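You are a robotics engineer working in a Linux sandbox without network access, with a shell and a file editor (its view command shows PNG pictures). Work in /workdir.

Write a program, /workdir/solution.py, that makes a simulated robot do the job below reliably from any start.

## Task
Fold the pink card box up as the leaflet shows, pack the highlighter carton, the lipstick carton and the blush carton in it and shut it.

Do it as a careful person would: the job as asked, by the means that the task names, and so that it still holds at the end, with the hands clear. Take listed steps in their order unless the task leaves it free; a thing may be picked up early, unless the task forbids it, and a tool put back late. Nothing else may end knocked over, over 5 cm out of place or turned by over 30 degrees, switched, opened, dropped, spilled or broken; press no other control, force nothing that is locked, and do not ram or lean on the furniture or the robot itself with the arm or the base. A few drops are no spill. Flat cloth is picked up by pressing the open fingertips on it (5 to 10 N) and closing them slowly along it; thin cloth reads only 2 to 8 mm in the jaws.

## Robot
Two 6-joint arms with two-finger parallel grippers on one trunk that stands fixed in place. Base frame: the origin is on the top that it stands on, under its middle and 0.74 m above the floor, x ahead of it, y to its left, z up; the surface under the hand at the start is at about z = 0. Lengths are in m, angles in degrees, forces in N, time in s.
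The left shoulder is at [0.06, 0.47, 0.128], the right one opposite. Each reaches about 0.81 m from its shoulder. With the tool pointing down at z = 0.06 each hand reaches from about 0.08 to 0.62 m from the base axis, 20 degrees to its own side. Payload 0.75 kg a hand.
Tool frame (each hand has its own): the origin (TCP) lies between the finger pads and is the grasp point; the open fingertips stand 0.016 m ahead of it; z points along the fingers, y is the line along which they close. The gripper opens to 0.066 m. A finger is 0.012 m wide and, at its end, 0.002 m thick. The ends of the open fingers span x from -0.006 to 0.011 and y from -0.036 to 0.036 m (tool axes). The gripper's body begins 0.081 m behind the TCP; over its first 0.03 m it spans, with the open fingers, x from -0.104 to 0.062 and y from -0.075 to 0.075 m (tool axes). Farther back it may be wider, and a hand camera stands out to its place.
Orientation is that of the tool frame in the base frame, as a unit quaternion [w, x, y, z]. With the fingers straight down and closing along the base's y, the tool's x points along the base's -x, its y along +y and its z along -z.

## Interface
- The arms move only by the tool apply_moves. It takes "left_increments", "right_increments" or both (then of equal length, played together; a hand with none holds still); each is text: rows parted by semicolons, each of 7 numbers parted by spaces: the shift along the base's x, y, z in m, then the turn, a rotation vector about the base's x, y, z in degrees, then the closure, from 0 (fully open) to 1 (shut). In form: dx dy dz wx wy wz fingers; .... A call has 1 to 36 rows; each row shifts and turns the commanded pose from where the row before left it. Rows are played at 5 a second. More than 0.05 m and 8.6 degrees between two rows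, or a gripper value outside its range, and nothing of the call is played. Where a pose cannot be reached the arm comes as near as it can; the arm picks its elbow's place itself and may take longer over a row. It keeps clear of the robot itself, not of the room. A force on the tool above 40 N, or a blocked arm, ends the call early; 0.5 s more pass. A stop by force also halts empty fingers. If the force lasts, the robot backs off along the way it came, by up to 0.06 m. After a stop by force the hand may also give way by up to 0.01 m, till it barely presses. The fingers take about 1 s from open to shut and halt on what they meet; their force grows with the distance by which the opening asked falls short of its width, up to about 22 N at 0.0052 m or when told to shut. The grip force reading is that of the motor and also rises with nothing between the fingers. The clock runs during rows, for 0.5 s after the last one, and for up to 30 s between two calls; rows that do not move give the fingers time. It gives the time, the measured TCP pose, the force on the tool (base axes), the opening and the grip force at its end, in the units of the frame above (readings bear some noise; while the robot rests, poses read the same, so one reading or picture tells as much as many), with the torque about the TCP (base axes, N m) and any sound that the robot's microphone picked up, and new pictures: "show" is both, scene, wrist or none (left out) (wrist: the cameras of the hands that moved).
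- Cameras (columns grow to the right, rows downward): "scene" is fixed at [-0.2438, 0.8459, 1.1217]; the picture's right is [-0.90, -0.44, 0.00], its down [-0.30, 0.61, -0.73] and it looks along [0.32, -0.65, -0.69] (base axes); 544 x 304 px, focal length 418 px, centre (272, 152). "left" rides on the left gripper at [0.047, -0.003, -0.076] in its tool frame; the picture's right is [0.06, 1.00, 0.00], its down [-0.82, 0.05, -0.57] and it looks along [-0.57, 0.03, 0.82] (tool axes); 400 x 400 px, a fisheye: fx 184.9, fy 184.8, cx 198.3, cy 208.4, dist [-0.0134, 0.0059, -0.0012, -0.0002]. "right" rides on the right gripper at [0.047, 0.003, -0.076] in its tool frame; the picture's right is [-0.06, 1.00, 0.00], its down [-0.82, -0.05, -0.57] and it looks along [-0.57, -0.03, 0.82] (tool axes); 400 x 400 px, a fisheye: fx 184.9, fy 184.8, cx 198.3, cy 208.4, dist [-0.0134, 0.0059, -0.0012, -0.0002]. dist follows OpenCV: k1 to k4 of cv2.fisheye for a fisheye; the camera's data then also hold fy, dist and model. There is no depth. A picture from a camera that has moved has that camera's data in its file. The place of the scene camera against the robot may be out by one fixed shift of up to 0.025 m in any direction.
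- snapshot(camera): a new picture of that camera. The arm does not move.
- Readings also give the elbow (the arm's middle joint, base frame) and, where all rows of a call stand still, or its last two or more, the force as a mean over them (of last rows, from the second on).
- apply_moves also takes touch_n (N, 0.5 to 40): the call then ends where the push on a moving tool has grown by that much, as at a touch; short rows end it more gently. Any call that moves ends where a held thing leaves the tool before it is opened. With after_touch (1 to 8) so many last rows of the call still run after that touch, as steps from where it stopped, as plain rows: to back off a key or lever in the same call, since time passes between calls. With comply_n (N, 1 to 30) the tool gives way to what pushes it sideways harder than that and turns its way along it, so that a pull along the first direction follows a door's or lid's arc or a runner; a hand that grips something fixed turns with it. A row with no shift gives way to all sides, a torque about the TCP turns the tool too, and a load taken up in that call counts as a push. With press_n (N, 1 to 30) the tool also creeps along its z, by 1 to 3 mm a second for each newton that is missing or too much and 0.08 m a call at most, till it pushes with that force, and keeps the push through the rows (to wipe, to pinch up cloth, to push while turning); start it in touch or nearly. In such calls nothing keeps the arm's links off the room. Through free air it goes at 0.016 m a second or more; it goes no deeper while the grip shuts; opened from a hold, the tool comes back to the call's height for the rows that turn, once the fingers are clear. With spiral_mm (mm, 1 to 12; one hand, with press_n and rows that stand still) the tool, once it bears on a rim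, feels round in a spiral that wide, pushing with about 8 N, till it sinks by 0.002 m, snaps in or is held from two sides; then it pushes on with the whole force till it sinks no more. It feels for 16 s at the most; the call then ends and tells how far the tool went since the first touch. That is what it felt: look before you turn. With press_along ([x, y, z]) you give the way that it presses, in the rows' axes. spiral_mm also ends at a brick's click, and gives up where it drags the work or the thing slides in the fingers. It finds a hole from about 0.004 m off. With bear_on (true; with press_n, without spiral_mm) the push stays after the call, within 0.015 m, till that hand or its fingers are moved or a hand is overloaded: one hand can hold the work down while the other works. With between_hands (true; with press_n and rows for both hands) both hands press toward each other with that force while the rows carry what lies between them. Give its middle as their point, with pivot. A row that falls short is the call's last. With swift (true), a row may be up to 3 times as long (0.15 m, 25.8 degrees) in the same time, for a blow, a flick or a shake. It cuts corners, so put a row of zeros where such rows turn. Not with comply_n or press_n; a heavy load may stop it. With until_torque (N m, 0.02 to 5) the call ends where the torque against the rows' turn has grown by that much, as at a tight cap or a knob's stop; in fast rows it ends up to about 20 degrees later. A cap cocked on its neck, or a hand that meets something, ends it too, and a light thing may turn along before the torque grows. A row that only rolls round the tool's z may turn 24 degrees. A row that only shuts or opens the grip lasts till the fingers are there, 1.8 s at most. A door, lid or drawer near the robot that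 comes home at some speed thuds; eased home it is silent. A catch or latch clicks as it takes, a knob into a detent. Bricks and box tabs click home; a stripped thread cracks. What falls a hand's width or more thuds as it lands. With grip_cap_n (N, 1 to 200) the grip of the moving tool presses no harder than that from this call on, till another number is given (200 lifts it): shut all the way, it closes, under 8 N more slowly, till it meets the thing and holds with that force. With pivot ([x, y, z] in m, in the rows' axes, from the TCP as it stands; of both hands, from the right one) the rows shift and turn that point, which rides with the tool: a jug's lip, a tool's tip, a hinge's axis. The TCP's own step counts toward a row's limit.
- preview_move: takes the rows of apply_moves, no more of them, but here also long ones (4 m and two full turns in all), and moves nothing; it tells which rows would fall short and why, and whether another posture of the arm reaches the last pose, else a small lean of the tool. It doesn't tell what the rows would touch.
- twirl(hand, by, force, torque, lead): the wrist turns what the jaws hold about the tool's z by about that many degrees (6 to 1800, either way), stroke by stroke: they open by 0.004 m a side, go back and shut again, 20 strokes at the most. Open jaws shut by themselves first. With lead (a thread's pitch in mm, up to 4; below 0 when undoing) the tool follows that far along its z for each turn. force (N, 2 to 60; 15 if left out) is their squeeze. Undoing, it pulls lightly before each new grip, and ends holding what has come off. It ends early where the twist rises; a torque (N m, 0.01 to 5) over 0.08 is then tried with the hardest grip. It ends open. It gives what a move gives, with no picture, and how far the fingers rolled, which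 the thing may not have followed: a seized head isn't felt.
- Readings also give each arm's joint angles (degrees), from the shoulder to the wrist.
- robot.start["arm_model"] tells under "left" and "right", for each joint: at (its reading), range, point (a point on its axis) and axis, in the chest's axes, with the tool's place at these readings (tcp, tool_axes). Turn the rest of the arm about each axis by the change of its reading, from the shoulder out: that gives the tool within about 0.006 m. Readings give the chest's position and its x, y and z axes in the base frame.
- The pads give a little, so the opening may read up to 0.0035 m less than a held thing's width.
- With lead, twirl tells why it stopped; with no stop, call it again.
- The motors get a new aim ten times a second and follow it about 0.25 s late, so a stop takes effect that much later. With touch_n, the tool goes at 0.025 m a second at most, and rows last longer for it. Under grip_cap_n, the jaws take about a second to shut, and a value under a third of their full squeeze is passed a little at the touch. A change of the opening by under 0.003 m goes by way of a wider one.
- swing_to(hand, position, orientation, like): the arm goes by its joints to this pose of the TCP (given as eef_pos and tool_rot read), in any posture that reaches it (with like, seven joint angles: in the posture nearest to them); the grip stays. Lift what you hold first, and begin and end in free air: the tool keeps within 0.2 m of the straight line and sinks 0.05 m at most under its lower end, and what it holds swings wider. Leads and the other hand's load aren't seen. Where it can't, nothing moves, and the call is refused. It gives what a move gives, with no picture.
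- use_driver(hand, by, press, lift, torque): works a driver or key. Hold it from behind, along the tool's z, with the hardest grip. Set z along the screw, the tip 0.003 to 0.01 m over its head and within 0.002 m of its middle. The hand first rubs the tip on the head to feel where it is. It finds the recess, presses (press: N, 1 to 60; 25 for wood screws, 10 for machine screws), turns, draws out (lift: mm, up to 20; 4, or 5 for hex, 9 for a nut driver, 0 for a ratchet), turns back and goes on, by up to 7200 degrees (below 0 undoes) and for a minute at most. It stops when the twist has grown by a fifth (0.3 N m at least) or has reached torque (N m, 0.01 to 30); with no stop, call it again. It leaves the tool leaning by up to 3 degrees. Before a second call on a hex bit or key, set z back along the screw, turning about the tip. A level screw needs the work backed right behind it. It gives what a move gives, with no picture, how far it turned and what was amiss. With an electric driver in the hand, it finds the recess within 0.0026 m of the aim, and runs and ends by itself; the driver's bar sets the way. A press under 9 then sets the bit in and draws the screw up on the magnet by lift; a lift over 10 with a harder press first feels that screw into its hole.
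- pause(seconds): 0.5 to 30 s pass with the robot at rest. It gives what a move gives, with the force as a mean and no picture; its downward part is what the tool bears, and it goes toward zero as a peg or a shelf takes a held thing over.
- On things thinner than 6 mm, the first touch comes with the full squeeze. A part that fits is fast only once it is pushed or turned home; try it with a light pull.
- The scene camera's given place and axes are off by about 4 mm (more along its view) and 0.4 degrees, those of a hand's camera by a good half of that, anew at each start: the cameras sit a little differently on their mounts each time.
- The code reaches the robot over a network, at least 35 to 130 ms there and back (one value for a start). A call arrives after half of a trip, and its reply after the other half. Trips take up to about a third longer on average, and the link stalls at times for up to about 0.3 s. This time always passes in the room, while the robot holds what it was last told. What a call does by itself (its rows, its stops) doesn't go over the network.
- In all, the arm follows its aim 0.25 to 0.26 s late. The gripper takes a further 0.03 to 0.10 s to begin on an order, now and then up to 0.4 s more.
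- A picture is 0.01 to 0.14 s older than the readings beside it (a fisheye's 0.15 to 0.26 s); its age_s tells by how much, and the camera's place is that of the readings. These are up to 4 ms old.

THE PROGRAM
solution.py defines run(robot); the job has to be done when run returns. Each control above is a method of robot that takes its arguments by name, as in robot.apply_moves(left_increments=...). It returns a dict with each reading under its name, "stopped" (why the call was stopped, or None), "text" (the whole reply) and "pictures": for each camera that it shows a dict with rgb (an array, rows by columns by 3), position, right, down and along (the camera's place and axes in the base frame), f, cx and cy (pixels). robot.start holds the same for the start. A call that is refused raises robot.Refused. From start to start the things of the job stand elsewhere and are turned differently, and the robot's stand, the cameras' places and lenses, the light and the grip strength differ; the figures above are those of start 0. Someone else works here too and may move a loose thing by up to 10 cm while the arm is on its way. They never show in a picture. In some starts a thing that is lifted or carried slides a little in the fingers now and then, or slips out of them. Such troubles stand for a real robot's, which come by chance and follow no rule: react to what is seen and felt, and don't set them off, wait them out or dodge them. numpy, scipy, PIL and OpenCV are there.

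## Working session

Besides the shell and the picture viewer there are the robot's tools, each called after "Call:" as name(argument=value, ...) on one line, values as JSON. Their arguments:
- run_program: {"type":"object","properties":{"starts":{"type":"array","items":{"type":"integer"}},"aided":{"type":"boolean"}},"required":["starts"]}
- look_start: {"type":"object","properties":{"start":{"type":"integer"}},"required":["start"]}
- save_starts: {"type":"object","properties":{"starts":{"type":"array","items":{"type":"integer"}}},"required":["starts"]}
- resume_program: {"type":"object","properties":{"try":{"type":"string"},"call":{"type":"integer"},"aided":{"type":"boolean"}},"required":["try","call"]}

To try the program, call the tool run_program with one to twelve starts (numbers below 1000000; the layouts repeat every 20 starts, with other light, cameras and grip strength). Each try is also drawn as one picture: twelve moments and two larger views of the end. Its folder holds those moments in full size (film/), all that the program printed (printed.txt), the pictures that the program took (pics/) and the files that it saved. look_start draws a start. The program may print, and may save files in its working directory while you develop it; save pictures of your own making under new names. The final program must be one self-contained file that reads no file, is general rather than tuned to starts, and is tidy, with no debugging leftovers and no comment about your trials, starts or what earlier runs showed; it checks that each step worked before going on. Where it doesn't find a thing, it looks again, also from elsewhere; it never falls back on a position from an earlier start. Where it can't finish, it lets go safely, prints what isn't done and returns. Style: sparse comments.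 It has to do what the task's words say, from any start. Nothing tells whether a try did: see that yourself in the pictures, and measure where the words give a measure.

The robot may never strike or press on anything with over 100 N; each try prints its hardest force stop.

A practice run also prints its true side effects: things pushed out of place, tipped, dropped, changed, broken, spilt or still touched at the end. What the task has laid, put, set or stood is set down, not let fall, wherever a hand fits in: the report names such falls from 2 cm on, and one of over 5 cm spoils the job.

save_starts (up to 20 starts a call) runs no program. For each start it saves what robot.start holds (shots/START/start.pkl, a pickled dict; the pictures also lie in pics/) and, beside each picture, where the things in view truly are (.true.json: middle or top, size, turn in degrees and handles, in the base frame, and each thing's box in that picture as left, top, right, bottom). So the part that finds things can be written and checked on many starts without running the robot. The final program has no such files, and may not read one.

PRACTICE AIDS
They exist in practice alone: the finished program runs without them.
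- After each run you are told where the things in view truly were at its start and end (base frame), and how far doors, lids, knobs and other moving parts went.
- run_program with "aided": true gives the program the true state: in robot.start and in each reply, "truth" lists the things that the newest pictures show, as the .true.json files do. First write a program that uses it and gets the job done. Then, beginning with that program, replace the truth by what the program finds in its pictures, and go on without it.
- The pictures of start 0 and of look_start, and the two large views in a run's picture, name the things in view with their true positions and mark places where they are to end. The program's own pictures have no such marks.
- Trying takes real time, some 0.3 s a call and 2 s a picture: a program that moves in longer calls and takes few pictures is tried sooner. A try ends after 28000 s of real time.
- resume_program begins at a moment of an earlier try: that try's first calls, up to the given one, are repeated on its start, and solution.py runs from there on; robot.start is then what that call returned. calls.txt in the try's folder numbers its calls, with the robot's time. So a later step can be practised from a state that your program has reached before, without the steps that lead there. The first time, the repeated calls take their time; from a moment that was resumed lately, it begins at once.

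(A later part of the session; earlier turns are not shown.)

```bash
cd /workdir; cat src/rig.py src/dev.py
```

```text
# ---------------------------------------------------------------- moving and looking

ORIGIN = np.zeros(3)
LENS = vec(43, 0, -91.5)
# Sideways offset from the blank, lean bearing, tilt and camera bearing, for the left hand.
SURVEY = (
    (50, 110, 25, -30), (50, 90, 35, 0), (50, 180, 15, 60), (50, 45, 35, 120),
    (50, 135, 35, 180), (0, 180, 25, 210), (50, 90, 35, 265), (-50, 45, 35, 240),
)


class Rig:
    """Both arms. Ways are given in the box's frame unless another is named."""

    def __init__(self, robot):
        self.robot, self.reply, self.heard = robot, robot.start, ""
        self.arms = {hand: Arm(hand, robot.start) for hand in HANDS}
        self.box, self.angles, self.expected = ORIGIN, {}, {}
        self.doubt = self.steady = False
        self.headroom = 110

    def call(self, control, **options):
        try:
            self.reply = getattr(self.robot, control)(**options)
            self.heard += str(self.reply.get("heard", ""))
            stopped = self.reply["stopped"] or "a hand fell short" * ("out of reach" in self.reply["text"])
        except self.robot.Refused as refusal:
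            stopped = f"refused: {refusal}"
        for arm in self.arms.values():
            (arm.sync if stopped else arm.read)(self.reply)
        if stopped:
            raise (Slip if "held thing" in stopped else Trouble)(stopped)

    def play(self, ways, step=30, rest=0, learn=0, frame=None, **options):
        frame = self.box if frame is None else frame
        plans = {hand: self.arms[hand].plan([way.seen_from(frame) for way in ways[hand]], step) for hand in ways}
        done, count = 0, max(map(len, plans.values())) + rest
        while done < count:
            span = range(done, min(count, done + 36))
            rows = {
                hand + "_increments": ";".join(self.arms[hand].row(*plan[min(i, len(plan) - 1)]) for i in span)
                for hand, plan in plans.items()
            }
            try:
                self.call("apply_moves", **rows, **(options if span.stop == count else {}))
                done = span.stop
            except Slip:
                # Card that only brushes both fingers also counts as held.
                row, hand = re.search(r"row (\d+) \((left|right)", self.reply["text"]).groups()
                if self.arms[hand].holds:
                    raise
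                done = min(done + int(row), span.stop - 1)
                plans = {hand: plans.get(hand, [arm.last]) for hand, arm in self.arms.items()}
        for hand in ways:
            self.arms[hand].learn(learn)

    def go(self, hand, *ways, **options):
        self.play({hand: ways}, **options)

    def local(self, point):
        return rz(-self.box[2]) @ (point - vec(*self.box[:2], 0))

    def anchor(self, hand):
        arm = self.arms[hand]
        p, R = arm.command
        turn = np.roll(Rotation.from_matrix(R).as_quat(), 1)
        self.call("swing_to", hand=hand, position=(p / 1000).tolist(), orientation=turn.tolist())
        arm.adrift = False

    def can_go(self, hand, way):
        arm = self.arms[hand]
        (p0, R0), (p, R) = arm.command, fk(hand, arm.joints(way.at, way.R, TIP))
        return "fall short" not in self.robot.preview_move(**{hand + "_increments": as_row(p - p0, R @ R0.T, STROKE)})["text"]

    def rise(self, hand):
        arm = self.arms[hand]
        p, R = arm.tip(q=arm.goal), arm.pose(arm.goal)[1]
        ways = [Way(p), Way(p + 8 * Z, step=4), Way(vec(*p[:2], max(110, p[2] + 8)), step=20)] if p[2] < 110 else []
        if max(p[2], 110) < self.headroom - 20:
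            ways.append(Way(vec(*p[:2], self.headroom), aim(bearing(shoulder(hand) - p), 30, arm.stance(p, R)[2])))
        return ways

    def park(self, *hands):
        hands = hands or HANDS
        home = {hand: Way(vec(260, 280 * s, max(170, self.headroom)), aim(90 * s, 5, 180)) for hand, s in SIGN.items()}
        self.play({hand: [*self.rise(hand), home[hand]] for hand in hands}, frame=ORIGIN, learn=0.3)
        for hand in hands:
            if self.arms[hand].adrift:
                self.anchor(hand)

    def let_go(self):
        """Opens and withdraws the hands, last the one that holds the box down."""
        for arm in sorted(self.arms.values(), key=lambda arm: (arm.holds, -arm.gap)):
            for _ in range(3):
                with suppress(Trouble):
                    self.go(arm.hand, Way(), Way(gap=min(STROKE, arm.opening + 24)), rest=2, grip_cap_n=200)
                    self.park(arm.hand)
                    break

    def shoot(self, hand, spot, distance, toward, tilt, camera):
        """A picture of a spot in the base frame; the hand leans toward its shoulder as far as reach demands."""
        arm = self.arms[hand]
        home = bearing(shoulder(hand) - spot)
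        for extra in range(0, 41, 8):
            R = rot(extra * heading(home + 90)) @ aim(toward, tilt, camera)
            at = spot - R @ (LENS + distance * Z)
            if arm.reaches(at, R):
                break
        self.go(hand, *self.rise(hand), Way(at, R, STROKE), rest=5, frame=ORIGIN, show="wrist")
        return Shot(arm, self.reply)

    def survey(self):
        """Finds the flat blank and calibrates both arms on it."""
        sightings, around = [], None
        for hand, s in SIGN.items():
            self.arms[hand].errors[:] = 0
            for spot in ((230, -30), (230, 80), (300, -120)) if around is None else ():
                pose, share = find_blank(self.shoot(hand, vec(*spot, 0), 290, 90 * s, 15, 90 * s))
                if share > 0.7:
                    around = pose[:3]
                    break
            for aside, toward, tilt, camera in SURVEY if around is not None else ():
                spot = vec(265, to_base(55 * X, around)[1] + aside * s, 0)
                with suppress(OutOfReach):
                    shot = self.shoot(hand, spot, 245, toward * s, tilt, camera * s)
                    pose, share = find_blank(shot, around)
                    if share < 0.8:
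                        pose, share = find_blank(shot)
                    if share > 0.8:
                        sightings.append((shot, pose))
            self.park(hand)
        if min(sum(shot.arm is arm for shot, _ in sightings) for arm in self.arms.values()) < 5:
            return False
        self.box, misses = calibrate(self.arms, sightings)
        return max(misses) < 0.8

    def look(self, hand, x=50, lean=None):
        """Measures the box's pose and hinges, from other places and with the other hand if need be."""
        middle, near = vec(250, 30, 0), max(270, self.headroom + 120)
        tries = (hand, to_base(x * X, self.box), near, lean), (hand, middle, 340, None), (OTHER[hand], middle, 340, None)
        for hand, spot, distance, lean in tries:
            s, yaw = SIGN[hand], self.box[2]
            toward, tilt = (90 * s, 10) if lean is None else (yaw + lean, 25)
            shot = self.shoot(hand, spot, distance, toward, tilt, wrap(yaw + 90, 180, 135 * s))
            pose, angles, share = find_box(shot, self.box, self.angles, self.expected)
            self.park(hand)
            if share > 0.72:
                self.doubt, self.steady = False, self.doubt and norm(pose - self.box) < 4
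                self.box, self.angles, self.expected = pose, angles, {}
                return shot
        raise Trouble("the box is not to be seen as it should be")

    def approach(self, ways):
        """Brings hands over the box and, unless it is already held, makes sure that it is still there."""
        if self.steady or any(arm.holds or norm(arm.push) for arm in self.arms.values()):
            return self.play(ways, learn=0.3)
        self.play(ways, rest=2, learn=0.3, show="wrist")
        if max(outline_share(Shot(self.arms[hand], self.reply), self.box, self.angles) for hand in ways) < 0.55:
            raise Trouble("the box seems to have been moved")

    def hold(self, force, **spots):
        """Presses shut fingers on the card."""
        spots = {hand: (vec(*at, 3), R) for hand, (at, R) in spots.items()}
        self.approach({h: [Way(at + 100 * Z, R, 0), Way(at + 70 * Z)] for h, (at, R) in spots.items()})
        self.play({h: [Way(at + 12 * Z, step=20), Way(at, step=5), Way(push=-0.7 * force * Z)] for h, (at, _) in spots.items()})
        for _ in range(4):
            lack = {hand: max(0, force + 3 - self.arms[hand].force[2]) for hand in spots}
            if max(lack.values()) < 3:
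                break
            self.play({hand: [Way(push=self.arms[hand].push - 0.6 * lack[hand] * Z)] for hand in spots})

    def grip(self, hand, at, R, gap, above=50):
        """Takes an upright panel between the fingers."""
        self.approach({hand: [Way(at - above * R[:, 2], R, gap)]})
        self.go(hand, Way(at, step=14), Way(), Way(gap=0), rest=1)
        if not 0.6 < self.arms[hand].opening < 5:
            raise Trouble(f"the {hand} hand has no hold of the card")
        self.arms[hand].holds = True

    def feel_down(self, hand, at, lowest, frame=None):
        """Lowers the hand in small steps till it meets something; gives the fingertips' height."""
        arm = self.arms[hand]
        self.go(hand, Way(at + 8 * Z, step=15), Way(at, step=4), frame=frame)
        free = arm.force[2]
        for depth in np.arange(2.5, 30, 2.5):
            if arm.force[2] > min(free, 5) + 4 or arm.tip()[2] < lowest:
                break
            self.go(hand, Way(at - depth * Z), frame=frame)
        return arm.tip()[2]


import pickle,copy,sys,traceback,time as _time
np.set_printoptions(precision=1, suppress=True, linewidth=200)
class D: log=[]; n=0; T={}; job=None; step=0; t0=_time.time(); pts={}; fix=0
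def tname(t): return t['name'].replace('pink card box ','').replace('lid flap','flap').replace('lid wing','wing')
def short(n): return ''.join(w[0] for w in n.split())
def truth(r):
    o=[]
    for t in r.get('truth',[]):
        t=dict(t); nm=tname(t); old=D.T.get(nm); D.T[nm]=t
        if nm=='pink card box' or 'carton' in nm and 'goal' not in nm or 'board' in nm:
            if not old or norm(np.array(old['said'][0])-t['centre'])>0.0015 or old['said'][1]!=(t['yaw'],t.get('tilt',0)):
                o.insert(0,'%s(%s %d/%d)'%(nm[:4],' '.join('%d'%round(v*1000) for v in t['centre']),wrap(t['yaw']+90),t.get('tilt',0))); t['said']=(t['centre'],(t['yaw'],t.get('tilt',0)))
            else: t['said']=old['said']
        elif 'now' in t:
            t['said']=old['said'] if old else 0
            if abs(t['now']-t['said'])>1.5: o.append('%s=%.0f'%(short(nm),t['now'])); t['said']=t['now']
    return ' '.join(o)
def state(s): return copy.deepcopy(dict({k:v for k,v in vars(s).items() if k not in('robot','reply','arms')},arms={h:vars(a) for h,a in s.arms.items()}))
_call,_row=Rig.call,Arm.row
def row(s,q,gap,push,point): D.pts[s.hand]=point; return _row(s,q,gap,push,point)
Arm.row=row
def call(s,control,**k):
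    if D.log: D.log[-1]['next']=D.step
    f=sys._getframe(1)
    while f.f_code.co_name in('play','go','approach'): f=f.f_back
    tag=f.f_code.co_name; before=s.reply; goal={h:a.goal for h,a in s.arms.items()}
    try: return _call(s,control,**k)
    finally:
        r=s.reply; D.n+=r is not before; hs=[h for h in HANDS if h+'_increments' in k]; msg='#%d %s'%(D.n,tag); Rb=rz(-s.box[2])
        for h in hs:
            a=s.arms[h]; t=[p+R@D.pts[h] for p,R in (a.pose(a.q),a.pose(goal[h]))]; b=s.local(t[0])
            msg+=' |%s%s e%s F%s'%(h[0],b if b[2]<8 else b.round().astype(int),Rb@(t[0]-t[1]),(Rb@r.get(h+'_mean force',r[h+'_contact_force'])).round().astype(int))
            if abs(a.opening-a.gap)>(.5 if a.gap<1 else 3): msg+=' o%.1f'%a.opening
        extra=[l[:110] for l in r['text'].split('\n') if not l.startswith(('left_','right_','chest','time','left joints','right joints','taken','stops so'))]
        print(' '.join(msg.split()).replace('[ ','['),extra or '',truth(r))
        D.log.append(dict(r,tag=tag,n=D.n,step=D.step,goal=goal,moved=hs,state=state(s),T={k:{f:t[f] for f in('now','said','centre','yaw','tilt') if f in t} for k,t in D.T.items()}))
Rig.call=call
_play=Rig.play
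def play(s,*a,**k):
    if D.log: D.log[-1]['after']=state(s)
    return _play(s,*a,**k)
Rig.play=play
def spy(name,say):
    f=globals()[name]
    def g(*a,**k):
        r=f(*a,**k); print(' ',name,say(r,*a)); D.log[-1].setdefault('vision',[]).append((name,[x for x in a if not isinstance(x,(Shot,Carton))] if name!='calibrate' else None,copy.deepcopy(r))); return r
    globals()[name]=g
def tbox(): t=D.T.get('pink card box'); return vec(1000*t['centre'][0],1000*t['centre'][1],wrap(t['yaw']+90)) if t else np.nan
def frame_fix(r,arms,s): D.fix=r[0]-tbox(); return ''
def spies():
    spy('find_blank',lambda r,*a:'%s %.2f'%r)
    spy('calibrate',lambda r,arms,s:frame_fix(r,arms,s)+'%s err %s\n   %s\n   %s\n   %s'%(r[0],r[0]-tbox(),*(np.round(v,2).tolist() for v in (r[1],arms['left'].errors,arms['right'].errors))))
    spy('find_box',lambda r,*a:'%s err %s share %.2f '%(r[0],r[0]-tbox()-D.fix,r[2])+' '.join('%s=%.0f(%.0f)'%(short(k),v,D.T.get(k,{}).get('now',np.nan)) for k,v in r[1].items()))
    spy('outline_share',lambda r,*a:'%.2f'%r); spy('lettering',lambda r,*a:'%.3f'%r)
    spy('spot_carton',lambda r,*a:'%.2f %s'%r); spy('measure_carton',lambda r,*a:'%.2f %s'%r)
def numbered(i,name,f):
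    def g(): D.step=i; print('== %d %s t=%.0f'%(i,name,D.job.reply['time'])); r=f(); print('== ->',r); return r
    return name,g
def run(robot):
    spies(); job=D.job=Job(robot)
    try:
        if STATE:
            D.n,D.T=STATE['n'],STATE['T']; st=STATE['state']
            for h,v in st.pop('arms').items(): vars(job.arms[h]).update(v); job.arms[h].read(robot.start)
            vars(job).update(st)
        else: truth(robot.start); job.let_go()
        main(job,[numbered(i,*s) for i,s in enumerate(job.steps())])
    except Exception: print(traceback.format_exc())
    finally: pickle.dump(D.log,open('log.pkl','wb')); print('t=%.0f real %.0f'%(job.reply['time'],_time.time()-D.t0)+'\n'*2500)
def main(job,steps): print("ALL DONE" if all(job.attempt(*s) for s in steps[FIRST:LAST]) else "NOT DONE")
```

```bash
cd /workdir; cat src/job.py
```

```text
# ---------------------------------------------------------------- the job

# Poses of the box (x, y, yaw) at which the hands can do each fold, and a clear route for turning it between them.
FOR_SIDES, FOR_BACK_EARS, FOR_FRONT = vec(162, 9, 0), vec(255, 50, 104), vec(265, 50, 72)
FOR_FLAP, FOR_WINGS, FOR_PACKING = vec(285, -64, 95), vec(172, 12, 0), vec(240, 20, 80)
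ROUTE = vec((164, 32, 18), (170, 52, 32), (190, 62, 45), (225, 55, 62))
FRONT = ("front wall", "wall top", "inner wall")
COVER = ("back wall", "lid", "flap")


def ray(out, a):
    return heading(out) * cos(a) + Z * sin(a)


def finger_toward(R, out):
    return np.sign(R[:, 1] @ heading(out))


class Job(Rig):
    def steps(self):
        return [
            ("finding the flat box", self.survey),
            ("raising the right side", lambda: self.side("right")),
            ("raising the left side", lambda: self.side("left")),
            ("turning in the back ears", lambda: self.ears("back")),
            ("turning in the front ears", lambda: self.ears("front")),
            ("rolling over and locking the front wall", self.front),
            ("folding the lid's flap", self.flap),
            ("folding the left wing", lambda: self.wing("left")),
            ("folding the right wing", lambda: self.wing("right")),
            ("raising the back wall", self.back),
            *((f"packing the {name} carton", lambda name=name: self.pack(name)) for name in CARTONS),
            ("shutting the lid", self.shut),
        ]

    def angle(self, name):
        return self.angles.get(name, 0)

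    def bring(self, station, slack, hand, x):
        if self.doubt:
            self.look(hand, x)
        for _ in range(5):
            if norm((self.box - station)[:2]) < slack and abs(self.box[2] - station[2]) < slack / 2:
                return
            (self.carry if self.angle("left side") > 70 else self.drag)(station)
            self.look(hand, x)
        raise Trouble("the box does not come to where the hands can fold it")

    def drag(self, station):
        R = aim(0, 0, 180)
        spots = {"left": (20, 112), "right": (20, -112) if self.angle("right side") < 10 else (180, -70)}
        self.hold(8, **{hand: (at, R) for hand, at in spots.items()})
        move = station - self.box
        move += np.clip(0.1 * move, -3, 3)
        poses = np.linspace(self.box, self.box + move, int(max(norm(move[:2]) / 6, abs(move[2]) / 2)) + 2)[1:]
        ways = {h: [Way(vec(*at, 3), R, push=self.arms[h].push).seen_from(p) for p in poses] for h, at in spots.items()}
        self.play(ways, rest=1, frame=ORIGIN)
        self.box = station
        self.park()

    def carry(self, station):
        at, R = vec(0, 91, 32), aim(0, 0, 0)
        self.grip("left", at, R, 44)
        low, high = sorted((self.box[2], station[2]))
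        between = sorted((p for p in ROUTE if low + 3 < p[2] < high - 3), key=lambda p: abs(p[2] - self.box[2]))
        for self.box in (*between, station):
            self.go("left", Way(at, R), step=12)
        self.go("left", Way(gap=30), rest=1)
        self.park("left")

    def pry(self, hand, hinge, out, length, camera, force):
        """Lifts a flat panel by friction: one fingertip pushes on its cut edge and swings it about the hinge."""
        arm, o, R = self.arms[hand], heading(out), aim(out, 5, camera)
        finger = finger_toward(R, out)
        way = partial(Way, R=R, gap=STROKE, finger=finger)
        edge = vec(*hinge, 0) + length * o
        at = edge + 7 * o + 5 * Z
        self.go(hand, way(edge + 16 * o + 100 * Z), way(edge + 16 * o + 18 * Z, step=20), way(at, step=6), learn=0.6)
        free = arm.force[2]
        for _ in range(12):
            tip = self.local(arm.tip(finger))
            down = np.clip(tip[2] - 1, 0.7, 2.2)
            closer = np.clip((tip - edge) @ o - 2.5 - 0.6 * (tip[2] - down), -1, down) if tip[2] > 2 else 0
            at = at - down * Z - closer * o
            self.go(hand, way(at))
            if arm.force[2] > free + 2.5:
                break
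        pivot, r = vec(*hinge, at[2]), length - 3
        self.go(hand, way(pivot + r * o, push=-5 * o - Z, step=3), way(push=-force * o - 2 * Z))
        for arc in ((2, 4, 6, 9, 13, 17), (22, 27, 32, 38, 44, 50)):
            self.go(hand, *(way(pivot + r * ray(out, a), push=1.5 * ray(out, a + 90) - force * ray(out, a)) for a in arc))
        half, low = ray(out, 28), ray(out, 15)
        eased = way(pivot + r * half, push=-0.6 * force * half, step=5)
        self.go(hand, eased, way(pivot + length * low, step=5), way(pivot + (length + 8) * low))

    def fold(self, hand, hinge, out, length, camera, top, start=13):
        """Gets a finger behind a lifted panel and folds it far enough past its place to allow for springing back."""
        o, pivot, R, r = heading(out), vec(*hinge, CARD / 2), aim(out, 6, camera), 0.75 * length
        low = min(length * sin(start) - 2, length - r)

        def way(a, at, **more):
            lean, gap = np.interp(a, (40, 110), (6, 19)), np.interp(a, (50, 130), (STROKE, 30))
            return Way(at, aim(out, lean, camera), gap, finger_toward(R, out), **more)

        def edge(a):
            return pivot + length * ray(out, a) + np.interp(a, (35, 75), (low, length - r)) * R[:, 2]

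        def face(a, force, **more):
            return way(a, pivot + r * ray(out, a) - CARD / 2 * ray(out, a + 90), push=force * ray(out, a + 90), **more)

        self.go(hand, way(0, edge(start) + 20 * (o + Z)), way(0, edge(start) + 14 * o + 5 * Z, step=6), learn=0.8)
        self.go(hand, way(0, edge(start) + 8 * o, step=4))
        for arc in (np.linspace(start, 50, 8), (60, 70, 80, 90)):
            self.go(hand, *(way(a, edge(a), push=2 * ray(out, a + 90) - np.interp(a, (25, 50), (5, 0)) * ray(out, a)) for a in arc))
        if top < 110:
            self.go(hand, face(top, 2))
            away = r * ray(out, 75), r * ray(out, 60) + 9 * o, r * ray(out, 45) + 18 * o, 45 * o + 70 * Z
        else:
            for arc in (range(100, 151, 10), (160, 168)):
                self.go(hand, *(face(a, 3) for a in arc))
            self.go(hand, face(top, 5, step=2), rest=2)
            away = *(r * ray(out, a) - 2 * ray(out, a + 90) for a in range(160, 70, -15)), 12 * o + r * Z, 12 * o + 70 * Z
        self.go(hand, *(way(top, pivot + p) for p in away))

    def side(self, hand):
        s, name = SIGN[hand], hand + " side"
        self.bring(FOR_SIDES, 5 if hand == "right" else 9, hand, 50)
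        self.hold(24, **{OTHER[hand]: ((0, -37 * s), aim(-90 * s, 18, 113 * s))})
        self.expected = {name: 88, f"{hand} back ear": -40, f"{hand} front ear": -40}
        self.pry(hand, (15, 91 * s), 90 * s, 53, 180, 21)
        self.fold(hand, (15, 91 * s), 90 * s, 53, 180, 175)
        self.park()
        self.look(hand, 40)
        return self.angle(name) > 80

    def ear(self, hand, name):
        s, e = SIGN[name.split()[0]], np.sign(PANELS[name].hinge[0])

        def way(a):
            b = 90 - e * (90 + s * a)
            return Way(vec(62.8 * e, 91 * s, 35) + 47 * heading(b), aim(0, 0, b))

        start = self.angle(name)
        self.expected[name] = 85
        self.grip(hand, *way(start)[:2], 30)
        for arc in (np.linspace(start, max(start, 60), 17), np.linspace(max(start, 60), 168, 17)):
            self.go(hand, *map(way, arc[1:]))
        self.go(hand, *map(way, np.linspace(168, 85, 13)[1:]), Way(gap=20), Way(), Way(way(85).at + 60 * Z, step=15))

    def ears(self, end):
        hand, station, spot = {
            "back": ("left", FOR_BACK_EARS, ((-88, 0), aim(180, 15, 0))),
            "front": ("right", FOR_FRONT, ((92, 0), aim(0, 15, 180))),
        }[end]
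        names = [f"{side} {end} ear" for side in HANDS]
        self.expected = {**{name: self.angle(name) for name in names}, **self.expected}
        self.bring(station, 8, hand, 0)
        self.hold(12, **{OTHER[hand]: spot})
        for name in names:
            if self.angle(name) < 74:
                self.ear(hand, name)
        self.park()
        self.look(hand, 0)
        return min(map(self.angle, names)) > 74

    def start_front(self):
        """Breaks the front wall's crease: one hand holds that wall flat while the other tips the box up about it."""

        def way(a):
            return Way(vec(-65.5, 0, CARD / 2) + ry(-a) @ vec(90, 91, 30), aim(0, 15 - a, 180))

        self.grip("left", *way(0)[:2], 36)
        self.hold(15, right=((-95, 0), aim(180, 25, 0)))
        self.go("left", *map(way, range(3, 43, 3)), *map(way, range(37, 16, -5)))
        self.go("right", Way(), Way(vec(-98, 0, 11), step=4), Way(vec(-125, 0, 70)))
        self.go("left", *map(way, range(15, -1, -3)))

    def raise_front(self, y, start):
        pivot, below = vec(-65.5, y, CARD / 2), min(15, 109 * sin(start) - 2.5)

        def edge(a, off=0):
            return pivot + 105 * ray(180, a) - (off + 3) * X - below * Z

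        R = aim(180, 15, 90)
        self.go("right", Way(edge(start, 24) + 20 * Z, R, 0), Way(edge(start, 16) + 5 * Z, step=6), learn=0.8)
        self.go("right", Way(edge(start, 10), step=4))
        for arc in np.split(np.linspace(start, 90, 18), 3):
            self.go("right", *(Way(edge(a), aim(180, 19, 90), push=1.5 * X, step=10) for a in arc))

    def roll_front(self, y):
        pivot, R = vec(-63, y, 54), aim(0, 0, 90)
        way = partial(Way, finger=finger_toward(R, 0))

        def rolling(a):
            at = pivot + (30 + (a - 95) / 9) * ray(180, a)
            return way(at, aim(180, 19 * (180 - a) / 85, 90), np.clip(a - 100, 0, 62), push=3 * ray(180, a + 70), step=10)

        self.go("right", Way(rolling(95).at, push=3 * X, step=6))
        for arc in ((110, 125, 140), (155, 170, 180)):
            self.go("right", *map(rolling, arc))
        self.go("right", way(pivot + 40 * ray(180, 198), gap=60, push=-3 * Z, step=5))
        for arc in ((205, 212), (220, 230)):
            self.go("right", *(way(pivot + 40 * ray(180, a), gap=5 - 40 * cos(a), push=-3 * Z, step=5) for a in arc))

    def lock_front(self, y):
        """Pinches the inner wall against the front wall, low down, and pushes its tabs into their slots."""
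        R = aim(0, 4, 90)
        self.go("right", Way(vec(-38, y, 9), R, 32, finger_toward(R, 0), step=5))
        for z in (9, 6, 4):
            self.go("right", Way(vec(-54.5, y, z), R, 24), Way(vec(-62.5, y, z), R, 0), rest=3, grip_cap_n=200)
            if self.arms["right"].opening < 9:
                self.go("right", Way(R=aim(0, 0, 90)), rest=2, grip_cap_n=6)
                for force in (5, 10, 15, 20):
                    if self.heard.count("click") < 2 and self.arms["right"].force[2] < 30:
                        self.go("right", Way(vec(-62.5, y, 8), push=-force * Z))
            if self.heard.count("click") >= 2:
                break
        self.go("right", Way(gap=30), rest=1, grip_cap_n=200)

    def front(self):
        self.bring(FOR_FRONT, 8, "right", 0)
        self.expected, self.heard = dict(zip(FRONT, (90, 84, 96))), ""
        edge = on_panel("inner wall", (-174.8, 0, 0), self.angles)
        start = bearing((-65.5 - edge[0], edge[2]))
        if start < 14:
            self.start_front()
        else:
            self.grip("left", vec(25, 91, 31), aim(0, 15, 180), 36)
        # With the side held upright, the ears stop the front wall and the next crease takes the bend.
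        self.go("left", Way(push=-6 * Z))
        self.raise_front(-22, max(start, 15))
        self.roll_front(-22)
        self.lock_front(-22)
        self.let_go()
        self.look("right", 0)
        return self.heard.count("click") >= 2 and self.angle("front wall") > 82

    def flap(self):
        self.bring(FOR_FLAP, 6, "left", 120)
        self.hold(26, right=((139, 25), aim(180, 22, 14)))
        self.expected = {"flap": 48}
        self.pry("left", (240.7, 35), 0, 45, 90, 25)
        # The flap keeps some spring: that is what holds the lid shut.
        self.fold("left", (240.7, 35), 0, 45, 90, 100)
        self.park()
        self.look("left", 150, lean=0)
        return self.angle("flap") > 36

    def wing(self, hand):
        s, name = SIGN[hand], hand + " wing"
        self.bring(FOR_WINGS, 7, hand, 110)
        self.hold(24, **{OTHER[hand]: ((185, -38 * s), aim(-90 * s, 18, 115 * s))})
        self.expected = {name: 92}
        self.pry(hand, (200, 87.2 * s), 90 * s, 45.2, 180, 21)
        self.fold(hand, (200, 87.2 * s), 90 * s, 45.2, 180, 171)
        self.park()
        self.look(hand, 110)
        return self.angle(name) > 85

    def lift_lid(self):
        """Breaks the back wall's crease by lifting the lid at its left wing."""

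        def way(a):
            return Way(on_panel("lid", (203, 86.3, 24), {"back wall": 1.1 * a, "lid": -0.1 * a}), aim(0, 15 - a, 0))

        self.grip("left", *way(0)[:2], 30, 70)
        self.go("left", *map(way, np.linspace(0, 55, 15)[1:]))
        at, R = way(20)[:2]
        self.go("left", *map(way, np.linspace(55, 20, 8)[1:]), Way(gap=24), Way(), Way(at - 70 * R[:, 2], step=15))

    def behind_lid(self, wall, lid, off=0, above=0, **more):
        edge, a = on_panel("lid", (240.7, 48, 0), {"back wall": wall, "lid": lid}), wall + lid
        at = edge - np.interp(a, (50, 85), (14, 20)) * ray(0, max(90, a)) + vec(off + 1.5, 0, above)
        return Way(at, aim(0, np.interp(a, (90, 130), (21, 30)), np.interp(a, (20, 70), (297, 270))), 0, **more)

    def raise_lid(self, wall, lid):
        high = self.behind_lid(wall, lid, 30, 75)
        self.go("left", high._replace(at=vec(*high.at[:2], max(170, self.headroom))), high, learn=0.3)
        self.go("left", self.behind_lid(wall, lid, 30, step=15))
        for arc in np.split(np.linspace(wall, 90, 16), 2):
            self.go("left", *(self.behind_lid(a, lid, push=-0.7 * X, step=12) for a in arc))

    def back(self):
        self.bring(FOR_PACKING, 8, "left", 90)
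        self.hold(15, right=((8, -45), aim(180, 20, 14)))
        self.expected = {"back wall": 31, "lid": 0}
        self.lift_lid()
        self.raise_lid(18, 0)
        lowering = [self.behind_lid(a, 0) for a in range(82, 29, -8)]
        self.go("left", *lowering, self.behind_lid(34, 0, 25), self.behind_lid(34, 0, 25, 85))
        self.park()
        self.look("left", 50)
        return self.angle("back wall") > 22

    def find_carton(self, name):
        carton = CARTONS[name]
        for x, y in ((190, -280), (60, -280), (330, -280), (200, -150), (200, -360), (250, 0)):
            contrast, pose = spot_carton(self.shoot("right", vec(x, y, 0), 270, 0, 0, 270), carton, (x, y), BOARD)
            for _ in range(3):
                if contrast < 0.3:
                    break
                spot = vec(*pose[:2], 0)
                camera = wrap(pose[2], carton.period, bearing(shoulder("right") - spot))
                shot = self.shoot("right", spot, 200, 0, 0, camera)
                contrast, pose = spot_carton(shot, carton, pose, BOARD)
                sharpness, pose = measure_carton(shot, carton, pose, BOARD)
                if sharpness > 0.17 and lettering(shot, carton, pose, BOARD) > carton.ink and norm((pose - spot)[:2]) < 20:
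                    return vec(*pose[:2], wrap(pose[2], carton.period, camera))
        raise Trouble(f"the {name} carton is not to be seen")

    def pick(self, name):
        """Takes a carton; gives how far the fingertips are behind its middle and above its underside."""
        carton, arm, R = CARTONS[name], self.arms["right"], aim(0, 0, 0)
        pose = self.find_carton(name)
        back = next((d for d in (0, 5, 10) if self.can_go("right", Way(vec(-d - 4, 0, BOARD - 6), R).seen_from(pose))), 16)
        pose[:2] = to_base(-back * X, pose)[:2]
        self.go("right", Way(70 * Z, R, STROKE), Way(45 * Z), frame=pose, learn=0.8)
        floor = self.feel_down("right", (BOARD + 6) * Z, -1, pose)
        if floor > BOARD + 10:
            raise Trouble(f"the fingers do not get down beside the {name} carton")
        self.go("right", Way((floor + 5) * Z), Way(gap=0), rest=1, frame=pose)
        if abs(arm.opening + 1 - carton.width) > 4:
            raise Trouble(f"the {name} carton is not in the hand")
        arm.holds, height = True, arm.tip()[2] - floor
        self.go("right", Way(30 * Z, step=10), Way((70 + height) * Z, step=20), frame=pose)
        return back, height

    def in_place(self, name):
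        carton, shot = CARTONS[name], self.look("right", 0)
        place = to_base(vec(1.6, carton.place, 0), self.box)[:2]
        sharpness, pose = measure_carton(shot, carton, (*place, self.box[2]), CARD)
        return sharpness > 0.15 and norm(pose[:2] - place) < 10

    def pack(self, name):
        carton = CARTONS[name]
        if self.doubt and self.in_place(name):
            return True
        self.bring(FOR_PACKING, 25, "left", 50)
        back, height = self.pick(name)
        place = vec(1.6, carton.place, CARD + height) - back * heading(carton.period)
        self.go("right", Way(place + 68 * Z, aim(0, 0, carton.period)))
        self.go("right", Way(place + 35 * Z, step=15), learn=0.8)
        self.feel_down("right", place + 6 * Z, place[2] - 1)
        self.go("right", Way(gap=min(STROKE, carton.width + 12)), rest=1)
        return self.in_place(name)

    def tuck_lid(self, start):
        arm, rear = self.arms["left"], finger_toward(aim(0, 0, 270), 0)

        def outside(name, x, lid, flap, wall):
            R, p = frames(dict(zip(COVER, (wall, lid + 90 - wall, flap))))[name]
            return R @ vec(x, 48, 0) + p, R[:, 2]

        def on_lid(lid, tilt, gap, x, force=1, wall=90, step=None):
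            at, inward = outside("lid", x, lid, 0, wall)
            return Way(at, aim(0, tilt, 270), gap, rear, force * inward, step)

        def on_flap(lid, flap, tilt, gap=52, wall=86):
            at, inward = outside("flap", 266, lid, flap, wall)
            return Way(at, aim(0, tilt, 270), gap, -rear, (flap - 40) / 18 * inward, 6)

        self.go("left", *(self.behind_lid(90, a, push=-ray(0, a)) for a in np.linspace(start, 42, 9)))
        # The front finger curls the flap in while the rear one stays on the lid.
        curl = (42, 49, 16, 44, 89), (46, 60, 11, 46, 88), (50, 72, 2, 50), (55, 85, -5), (60, 96, -10)
        for way in (
            on_lid(42, 30, 44, 220),
            *(on_flap(*stage) for stage in curl),
            *(on_flap(a, 102, -12) for a in (63, 68, 74)),
            on_lid(76, -6, 60, 193, wall=86),
            on_lid(77, 0, STROKE, 193, wall=86),
            *(on_lid(a, 4, STROKE, 193, 4, 88, 3) for a in (80, 84, 87, 88.5)),
        ):
            self.go("left", way)
            if arm.tip(way.finger)[2] > way.at[2] + 16:
                raise Trouble("the lid does not go down")

    def shut(self):
        self.bring(FOR_PACKING, 12, "left", 50)
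        at = vec(-65, -57, 56)
        self.approach({"right": [Way(at + 60 * Z, aim(180, 35, 0), 44), Way(at + 25 * Z)]})
        self.go("right", Way(at + 10 * Z), Way(at, step=4), Way(push=-14 * Z))
        wall, lid = self.angle("back wall"), min(self.angle("lid"), 42)
        self.expected, self.headroom = {"back wall": 88, "lid": 93}, 225
        self.angles.update({"back wall": 50, "lid": 48})
        self.raise_lid(wall, lid)
        self.tuck_lid(lid)
        self.park("left")
        self.park()
        self.look("left", 0, lean=30)
        return self.angle("back wall") > 80 and self.angle("back wall") + self.angle("lid") > 174

    def attempt(self, name, step):
        for _ in range(4):
            try:
                if step():
                    return True
            except Trouble as trouble:
                print(f"While {name}: {trouble}")
                self.doubt = True
                self.let_go()
        return False


def run(robot):
    job = Job(robot)
    job.let_go()
    steps = job.steps()
    while steps and job.attempt(*steps[0]):
        del steps[0]
    print("Not done: " + "; ".join(name for name, _ in steps) if steps else "The box is folded, packed and shut.")
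```

```bash
cd /workdir
cat tools/dry.py tools/ed.py tools/lib.py tools/carts.py pa; ls runs | tail -20; git -C /workdir log --oneline 2>/dev/null | head
```

```text
import sys,pickle,json,numpy as np
sys.path.insert(0,'/workdir')
import solution as S
from scipy.spatial.transform import Rotation as Rot
from scipy.spatial import cKDTree
def hexa(c,n=8):
    c=np.array(c,float).reshape(2,2,2,3); N=[int(np.abs(np.diff(c,axis=k)).max()/n)+2 for k in range(3)]
    g=np.stack(np.meshgrid(*[np.linspace(0,1,k) for k in N],indexing='ij'),-1).reshape(-1,3); g=g[((g==0)|(g==1)).any(1)]
    return sum(c[i,j,k]*(np.abs(1-np.array([i,j,k])-g)).prod(1)[:,None] for i in(0,1) for j in(0,1) for k in(0,1))
def bx(x,y,z): return hexa([(a,b,c) for a in x for b in y for c in z])
def fing(s):
    L=((15.5,(-1,9),(0,2)),(-49,(-24,28),(4.5,24.5)),(-77,(-18,18),(4.5,30)))
    return np.vstack([hexa([(x,s*y,z) for z,xs,ys in L[i:i+2] for x in xs for y in ys],5) for i in(0,1)])
PARTS=dict(rail=bx((-20,20),(-75,75),(-101,-77)),fish=bx((15,62),(-10,10),(-93,-73)),d405=bx((-122,-20),(-22,22),(-142,-95)),wrist=bx((-28,28),(-35,35),(-225,-101)),fa=fing(1),fb=fing(-1))
FORE=bx((0,300),(-30,30),(-22,22)); NAMES=sum([[k]*len(v) for k,v in PARTS.items()],[])+['fore']*len(FORE)
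def cloud(h,q,gap):
    p,R=S.fk(h,q); P=np.vstack([v+{'fa':1,'fb':-1}.get(k,0)*gap/2*S.Y for k,v in PARTS.items()])@R.T+p
    U=S.rz(-S.SIGN[h]*q[0])@S.ry(q[1]); return np.vstack([P,FORE@(U@S.ry(q[2]-90)).T+S.shoulder(h)+U@S.UPPER])
BODY=np.array([n not in('fa','fb') for n in NAMES])
def check(C):
    d,i=cKDTree(C['left']).query(C['right'],distance_upper_bound=45); k=d.argmin(); best=(d[k],'l_'+NAMES[min(i[k],len(NAMES)-1)],'r_'+NAMES[k])
    for h in C:
        d=np.hypot(C[h][:,0],C[h][:,1])-np.where(C[h][:,2]<45,45,22); best=min(best,(d.min(),h[0]+'_'+NAMES[d.argmin()],'pole'))
    return best,min(C[h][BODY,2].min() for h in C)
ROWS={h:[] for h in S.HANDS}; _row=S.Arm.row
def row(s,q,gap,*a): ROWS[s.hand].append((q,gap,s.errors[:6])); return _row(s,q,gap,*a)
S.Arm.row=row
class Fake:
    class Refused(Exception): pass
    def __init__(s,i):
        if ':' in i:
            run,n=i.split(':'); import glob; L=pickle.load(open(sorted(glob.glob(f'/workdir/runs/{run}*'))[-1]+'/log.pkl','rb')); s.start=[e for e in L if e['n']==int(n)][-1]
        else:
            s.start=pickle.load(open(f'/workdir/shots/{i}/start.pkl','rb')); s.start['truth']=json.load(open(f'/workdir/shots/{i}/pics/000_scene.true.json'))['things']
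        s.r=dict(s.start); s.r['pictures']={}; s.off={h:np.zeros(6) for h in S.HANDS}
    def apply_moves(s,**k):
        s.r=dict(s.r); rows={h:ROWS[h][:] for h in S.HANDS if ROWS[h]}
        for h in rows:
            ROWS[h].clear()
            for r in k[h+'_increments'].split(';'): v=np.array(r.split(),float); assert S.norm(v[:3])<0.05 and S.norm(v[3:6])<8.6,v
        C={h:cloud(h,S.ik(h,*S.read_pose(s.r,h))+s.off[h],1000*s.r[h+'_opening']) for h in S.HANDS}
        best=(999,); low=999; n=len(list(rows.values())[0])
        for i in range(n):
            for h in rows: q,g,off=rows[h][i]; C[h]=cloud(h,q+off,g)
            b,l=check(C); best=min(best,b); low=min(low,l)
        t=''
        for h in rows:
            q=np.array([r[0] for r in rows[h]]); p,R=S.fk(h,q[-1]); s.r[h+'_opening']=max(rows[h][-1][1],W[0] if h=='right' else 1.4)/1000; s.r[h+'_contact_force']=-S.D.job.arms[h].push+(0,0,3*(S.D.job.arms[h].tip(q=q[-1])[2]<3.5))
            s.r[h+'_eef_pos']=p/1000; s.r[h+'_tool_rot']=Rot.from_matrix(R).as_quat(scalar_first=True); s.r[h+'_joint angles']=np.insert(q[-1],2,0)
            t+=' '.join('%d'%v for v in q[-1])+'; '
            if q[:,4].min()<18: t+='Q5 %d '%q[:,4].min()
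            if len(q)>1 and np.abs(np.diff(q,axis=0)).max()>15: t+='JUMP %d '%np.abs(np.diff(q,axis=0)).max()
        if best[0]<25: t+='NEAR %d %s %s '%best
        if low<40: t+='low %d'%low
        s.r['heard']='click, click'*(k.get('grip_cap_n')==6); s.r['text']=t; s.r['time']+=n/5+.6
        return s.r
    def swing_to(s,hand,position,orientation): s.r=dict(s.r); s.r[hand+'_eef_pos']=position; s.r[hand+'_tool_rot']=orientation; return s.r
    def snapshot(s,camera): return dict(s.r,text='taken')
    def preview_move(s,**k): return dict(text='ok')
    def pause(s,seconds): return s.r
W=[1.4]; CART={}
class Shot:
    def __init__(s,arm,r): s.arm=arm; W[0]=1.4
def setup(i):
    Q=np.load('/workdir/v/truepose.npy')[i]
    for t in json.load(open(f'/workdir/shots/{i}/pics/000_scene.true.json'))['things']+json.load(open(f'/workdir/shots/{i}/pics/000_right.true.json'))['things']:
        if t['name'].endswith('carton'): CART[round(t['size'][0]*1000)]=S.vec(1000*t['centre'][0],1000*t['centre'][1],t['yaw'])
    S.Shot=Shot; S.find_blank=lambda *a:(np.r_[Q,0,0,0],1); S.calibrate=lambda *a:(Q,[0]); S.find_box=lambda s,p,a,u:(p,{**a,**u},1); S.outline_share=S.lettering=lambda *a:1
    def spot(s,c,around,floor):
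        if floor==S.CARD: return 1,S.to_base(S.vec(1.6,c.place,0),S.D.job.box)
        W[0]=c.width-1; return 1,CART.get(c.length,S.vec(150,-280,0))
    S.spot_carton=spot; S.measure_carton=lambda s,c,p,f:(1,p)
if __name__=='__main__':
    import os,io,contextlib,re; os.chdir('/tmp'); setup(int(re.sub(r'.*start|:.*','',sys.argv[1]))%20); b=io.StringIO()
    try:
        with contextlib.redirect_stdout(b): S.run(Fake(sys.argv[1]))
    finally:
        for l in b.getvalue().split('\n'):
            if l and (len(sys.argv)>2 or re.search('Q5|JUMP|NEAR|low|Error|NOT DONE|While|reach|not |^t=',l)): print(re.sub(r' e\[.*?\] F\[.*?\]','',l))
def sub(f,a,b,n=1):
    f=f if '/' in f else f'/workdir/src/{f}.py'; s=open(f).read(); assert a in s,(f,a); open(f,'w').write(s.replace(a,b) if n==0 else s.replace(a,b,n))
def cut(f,a,b,new):
    f=f if '/' in f else f'/workdir/src/{f}.py'; s=open(f).read(); i=s.index(a); j=s.index(b,i) if b else len(s); open(f,'w').write(s[:i]+new+s[j:])
import pickle,glob,time,sys,json
exec(compile(''.join(open(f'/workdir/src/{f}.py').read() for f in('kin','arm','box','see')),'lib','exec'))
np.set_printoptions(precision=2,suppress=True,linewidth=200)
def tangles(T): return {k.replace('lid flap','flap').replace('lid wing','wing'):t['now'] for k,t in T.items() if 'now' in t}
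def draw(shot,pose,angles,z=2,edges=True):
    im=cv2.resize(np.uint8(np.clip((shot.rgb-4)*210/shot.level,0,255)),None,fx=z,fy=z,interpolation=cv2.INTER_CUBIC)
    c=shot.camera(); P=lambda u:np.int32(16*(np.clip(u,-400,800)*z+(z-1)/2))
    for p in faces(c[0],pose,angles): cv2.polylines(im,[P(shot.project(p))],True,(0,0,255),1,cv2.LINE_AA,4)
    if edges:
        for u in match_edges(shot,pose,angles,2)[1]: cv2.circle(im,tuple(map(int,P(u))),20,(0,255,0),-1,cv2.LINE_AA,4)
    return im
def sheet(ims,name,n=2):
    ims=list(ims); ims+=[0*ims[0]]*(-len(ims)%n); cv2.imwrite(f'/workdir/v/{name}.png',np.vstack([np.hstack(ims[i:i+n]) for i in range(0,len(ims),n)])[...,::-1])
def load(run): return pickle.load(open(sorted(glob.glob(f'/workdir/runs/{run}')or glob.glob(f'/workdir/runs/{run}*'))[-1]+'/log.pkl','rb'))
def shot_of(e,errors=None):
    h=list(e['pictures'])[0]; a=Arm(h,e); a.errors=e['state']['arms'][h]['errors'] if errors is None else errors; return Shot(a,e)
from lib import *
for pat in sys.argv[1:]:
  for d in sorted(glob.glob(f'/workdir/runs/{pat}*')):
    L=load(d.split('/')[-1]); o=[]
    for i,e in enumerate(L[:-1]):
        if e['tag']=='pick' and L[i+1]['tag']=='pack':
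            n=list(CARTONS)[e['step']-10]; s=n[:4]
            for f in (L[i-1],e,L[i+1],L[i+2]):
                a=f['state']['arms']['right']; p,R=true_pose('right',a['q'],a['errors']); t=f['T'][n+' carton']
                s+=' %d,%d/%d'%(*(R.T@(1000*np.array(t['centre'])-p)-TIP)[::2].round(),t.get('tilt',0))
            o.append(s)
    print(d[-3:],' | '.join(o))
#!/usr/bin/env python3
# anomalies only
import sys,re,glob,os
W=int(os.environ.get('W',190))
for r in sys.argv[1:]:
  for d in sorted(glob.glob(f'runs/{r}')or glob.glob(f'runs/{r}*')):
    print('##',d); step=''; shown=None; bs=[]; cart=[]
    for l in open(d+'/printed.txt'):
        l=' '.join(l.split()); bad=False
        if not l or l.startswith(('=====','[','find_blank','spot_carton')): continue
        if re.match(r'== \d',l): step=l; continue
        if l.startswith('outline_share'): bs.append((float(l.split()[1]),step.split()[1]))
        elif l.startswith(('measure_carton','lettering')): cart.append(l.split()[1])
        elif l.startswith('find_box'):
            a,b=l.split(' share '); e=[abs(float(v)) for v in a.split('err')[1].strip(' []').split()]
            w=[m[0] for m in re.finditer(r'(\w+)=(-?\d+)\((-?\d+)\)',b) if abs(int(m[2])-int(m[3]))>9 and m[1] not in('wt','iw')]
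            bad=max(e)>3 or float(b[:4])<.9 or w; l=a+' '+b[:4]+' '+(' '.join(w) if 'nan' not in b else b[5:].replace('(nan)',''))
        elif l.startswith('#'): bad=("['" in l or '["' in l) and "['heard: click, click']" not in l
        else: bad=l!='== -> True' and not l.startswith('calibrate')
        if bad:
            if shown!=step and not l.startswith(('ALL','t=')): print(step); shown=step
            print('  ',l.replace('the commanded pose is now the measured one','')[:W])
    print('   glance',*['%.2f@%s'%b for b in sorted(bs)[:3]],'| cartons',*cart[:14])
035_start10
035_start17
035_start2
035_start3
035_start8
036_start101
036_start106
036_start108
036_start109
036_start113
036_start115
037_start101
038_start100
038_start101
038_start104
038_start108
038_start111
038_start115
038_start117
038_start118
```

```bash
cd /workdir; ./pr 038_start118 220 | head -30; ./pr 038_start108 200 | sed -n '/== 11/,$p' | head -50
```

```text
runs/038_start118
#1 let_go |r[300 -364 222] e[-0.2 -0. 0. ] F[1 1 1]  
#2 park |r[259 -282 171] e[-1. -1.9 0.7] F[0 0 3]  narr(164 -253 4 -2/0)
#3 anchor  
== 0 finding the flat box t=4
#4 shoot |l[235 -35 194] e[5.1 -14.5 -8.8] F[6 -15 5]  
  find_blank [189.1  36.5 -27.   -4.2   2.7   0.1] 0.88
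#5 shoot |l[268 -9 154] e[61.8 -149.5 29.1] F[10 -24 13]  
  find_blank [193.4  29.7 -27.3  -6.3   2.7  -0.7] 0.84
#6 shoot |l[297 6 150] e[74.8 -143.3 24.6] F[15 -24 14]  
  find_blank [192.6  30.3 -27.6  -8.5   3.5  -0.3] 0.86
#7 shoot |l[216 -22 148] e[11.6 -45.9 5.5] F[4 -19 9]  
  find_blank [192.6  34.4 -26.9  -1.    2.3  -0.9] 0.98
#8 shoot |l[375 67 132] e[25.3 -20.6 -0. ] F[23 -21 12]  
  find_blank [185.2  35.2 -28.2  -8.7   2.8   1.3] 0.90
#9 shoot |l[296 11 162] e[54.2 -117. 18.6] F[8 -18 5]  
  find_blank [186.4  29.1 -26.9  -5.1   1.8  -0.3] 0.99
#10 shoot |l[248 -12 165] e[13.7 -44.5 10. ] F[5 -19 11]  
  find_blank [187.4  27.9 -27.   -4.3   1.2  -1.1] 0.99
#11 shoot |l[365 48 120] e[96.3 -136.4 18.7] F[21 -24 12]  
  find_blank [227.5 -13.8 -38.   -5.9   8.8  10.8] 0.47
  find_blank [319.8 -52.9 148.7  -8.6  -4.6  -5.5] 0.43
#12 shoot |l[360 49 103] e[16.5 -6.7 1.2] F[22 -22 11]  
  find_blank [184.8  27.  -27.8  -8.    2.8   0.5] 0.87
#13 park |l[429 111 174] e[169.2 -169.4 3.9] F[14 -13 10] ['stopped in row 15 (left hand): the arm was blocked; the commanded pose is now the measured one'] 
While finding the flat box: stopped in row 15 (left hand): the arm was blocked; the commanded pose is now the measured one
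#14 let_go |l[429 111 173] e[0.2 -0.1 -1. ] F[15 -13 10]  
#15 park |l[429 111 173] e[169.4 -169.5 2.8] F[15 -14 10] ['left hand out of reach, approached as far as the arm can: row 1 (row 1: joint 3, 5 at its end (1 is at the sho'] 
#16 let_go |l[429 110 173] e[0. -0.1 -0.2] F[15 -13 9]  
#17 park |l[429 110 172] e[169.3 -169.6 2.5] F[14 -14 9] ['left hand out of reach, approached as far as the arm can: row 1 (row 1: joint 3, 5 at its end (1 is at the sho'] 
== 11 packing the highlighter carton t=823
#301 shoot |r[-263 7 177] e[0.2 -0.3 -1.4] F[-3 1 -3]  
  spot_carton 0.74 [  53.4 -334.5   10. ]
#302 shoot |r[-341 140 105] e[0.7 0.5 -3.4] F[3 0 1]  
  spot_carton 0.76 [  51.4 -334.9   10. ]
  measure_carton 0.69 [  51.9 -334.8   10. ]
  lettering 0.060
#303 pick |r[-367 133 41] e[0.8 0.8 -4.3] F[0 0 2]  
#304 feel_down |r[-368 132 12] e[-0.7 0.1 -2.3] F[1 0 3]  
#305 feel_down |r[-369 132 10] e[-1.1 -0.3 -1.8] F[0 1 2]  
#306 feel_down |r[-368 132 9] e[-0.8 -0.3 -0.2] F[-5 0 17]  
#307 pick |r[-365 133 15] e[2.3 0.7 1.2] F[0 0 0] o54.8  
#308 pick |r[-366 129 76] e[1.3 -2.7 -0.5] F[1 0 -3] o54.8  high(56 -330 68 10/35)
#309 pack |r[2 28 86] e[0.6 -2.4 9.6] F[-9 1 -2] o54.8  lips(278 76 14 -30/0) high(203 30 78 -100/34) pink(281 84 1 61/0)
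#310 pack |r[2 15 61] e[0.4 -15. 17.6] F[0 -3 10] o54.9  high(212 29 64 -102/2)
#311 feel_down |r[9 15 58] e[7.3 -15. 43.3] F[-8 0 36] o55.2  lips(279 82 13 -30/0) high(213 35 62 -101/7) pink(282 90 1 61/0) wt=88 iw=91 lfe=91
#312 pack |r[1 26 22] e[-0.8 -3.9 7.2] F[-4 -1 23]  lips(279 82 14 -31/0) high(217 10 29 -110/108)
#313 shoot |r[-34 -49 179] e[-3.3 -0.8 4.4] F[9 -3 2]  lips(279 82 14 -30/0) high(220 19 28 -110/90) bw=28
  find_box [280.   90.4  60.7] err [ 0.7  0.4 -0.3] share 0.99 rs=88(90) rbe=85(86) rfe=91(90) ls=88(90) lbe=91(86) lfe=91(90) fw=90(90) wt=72(88) iw=96(91) f=45(46) lw=91(91) rw=91(92) bw=32(28) l=0(
#314 park |r[-295 -66 170] e[-2. 3.6 0.1] F[3 -3 1]  
  measure_carton 0.10 [227.7  84.2  73.7]
== -> False
== 11 packing the highlighter carton t=858
#315 grip |l[-1 89 82] e[-0.5 -2.1 -0.4] F[3 3 0]  
  outline_share 0.68
#316 grip |l[1 91 31] e[1.4 -0. -0.6] F[0 0 2] o1.3  lips(278 82 14 -31/0)
#317 carry |l[0 88 33] e[-0.4 -2.9 1.3] F[6 3 -1] o1.3  lips(244 10 15 -11/0) high(206 -53 28 -100/90) pink(244 18 2 80/0)
#318 carry |l[-1 89 34] e[-1.4 -2.3 1.6] F[4 2 0]  
#319 park |l[260 26 170] e[0.7 0.2 0.4] F[-2 -4 1]  
#320 shoot |l[81 -39 178] e[-0.1 -1.3 0.5] F[4 4 -2]  
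  find_box [241.7  18.3  80.3] err [1.4 0.3 0.3] share 0.97 rs=88(90) rbe=85(86) rfe=91(90) ls=88(90) lbe=91(86) lfe=91(90) fw=90(90) wt=72(88) iw=96(91) f=45(46) lw=91(91) rw=91(92) bw=32(28) l=0(-1)
#321 park |l[261 24 169] e[1.6 -1.3 -0.8] F[-3 -5 0]  
#322 shoot |r[-262 7 179] e[-1.4 -0.7 0.3] F[-3 1 -2]  
  spot_carton 0.07 [-105.9 -254.1   40. ]
#323 shoot |r[-285 134 178] e[-2.7 -2.6 -0.5] F[4 0 1]  
  spot_carton 0.13 [ -27.7 -362.    45. ]
#324 shoot |r[-239 -129 180] e[-1.9 1. 1.4] F[-3 3 -2]  
  spot_carton 0.10 [  34.1 -223.5   35. ]
#325 shoot |r[-131 18 182] e[-0.7 -1.6 3.1] F[-5 1 -2]  
  spot_carton 0.12 [-105.5 -150.    45. ]
#326 shoot |r[-339 -14 178] e[-1.7 1.6 -1. ] F[3 -2 1]  
  spot_carton 0.19 [ 329.8 -432.9   30. ]
#327 shoot |r[-3 -2 188] e[-3.8 -3.5 6. ] F[-8 1 -3]  
  spot_carton 0.26 [194.  16.   0.]
While packing the highlighter carton: the highlighter carton is not to be seen
#328 let_go |l[264 27 169] e[3.4 0.9 -0.8] F[0 -1 0]  
#329 park |l[264 27 169] e[3.4 0.9 -0.7] F[0 -1 0]  
#330 let_go |r[-2 -2 188] e[-3.5 -3.4 6.1] F[-7 1 -3]  
#331 park |r[-292 -66 171] e[-1.4 2.7 0.6] F[4 -3 0]  
== 11 packing the highlighter carton t=911
```

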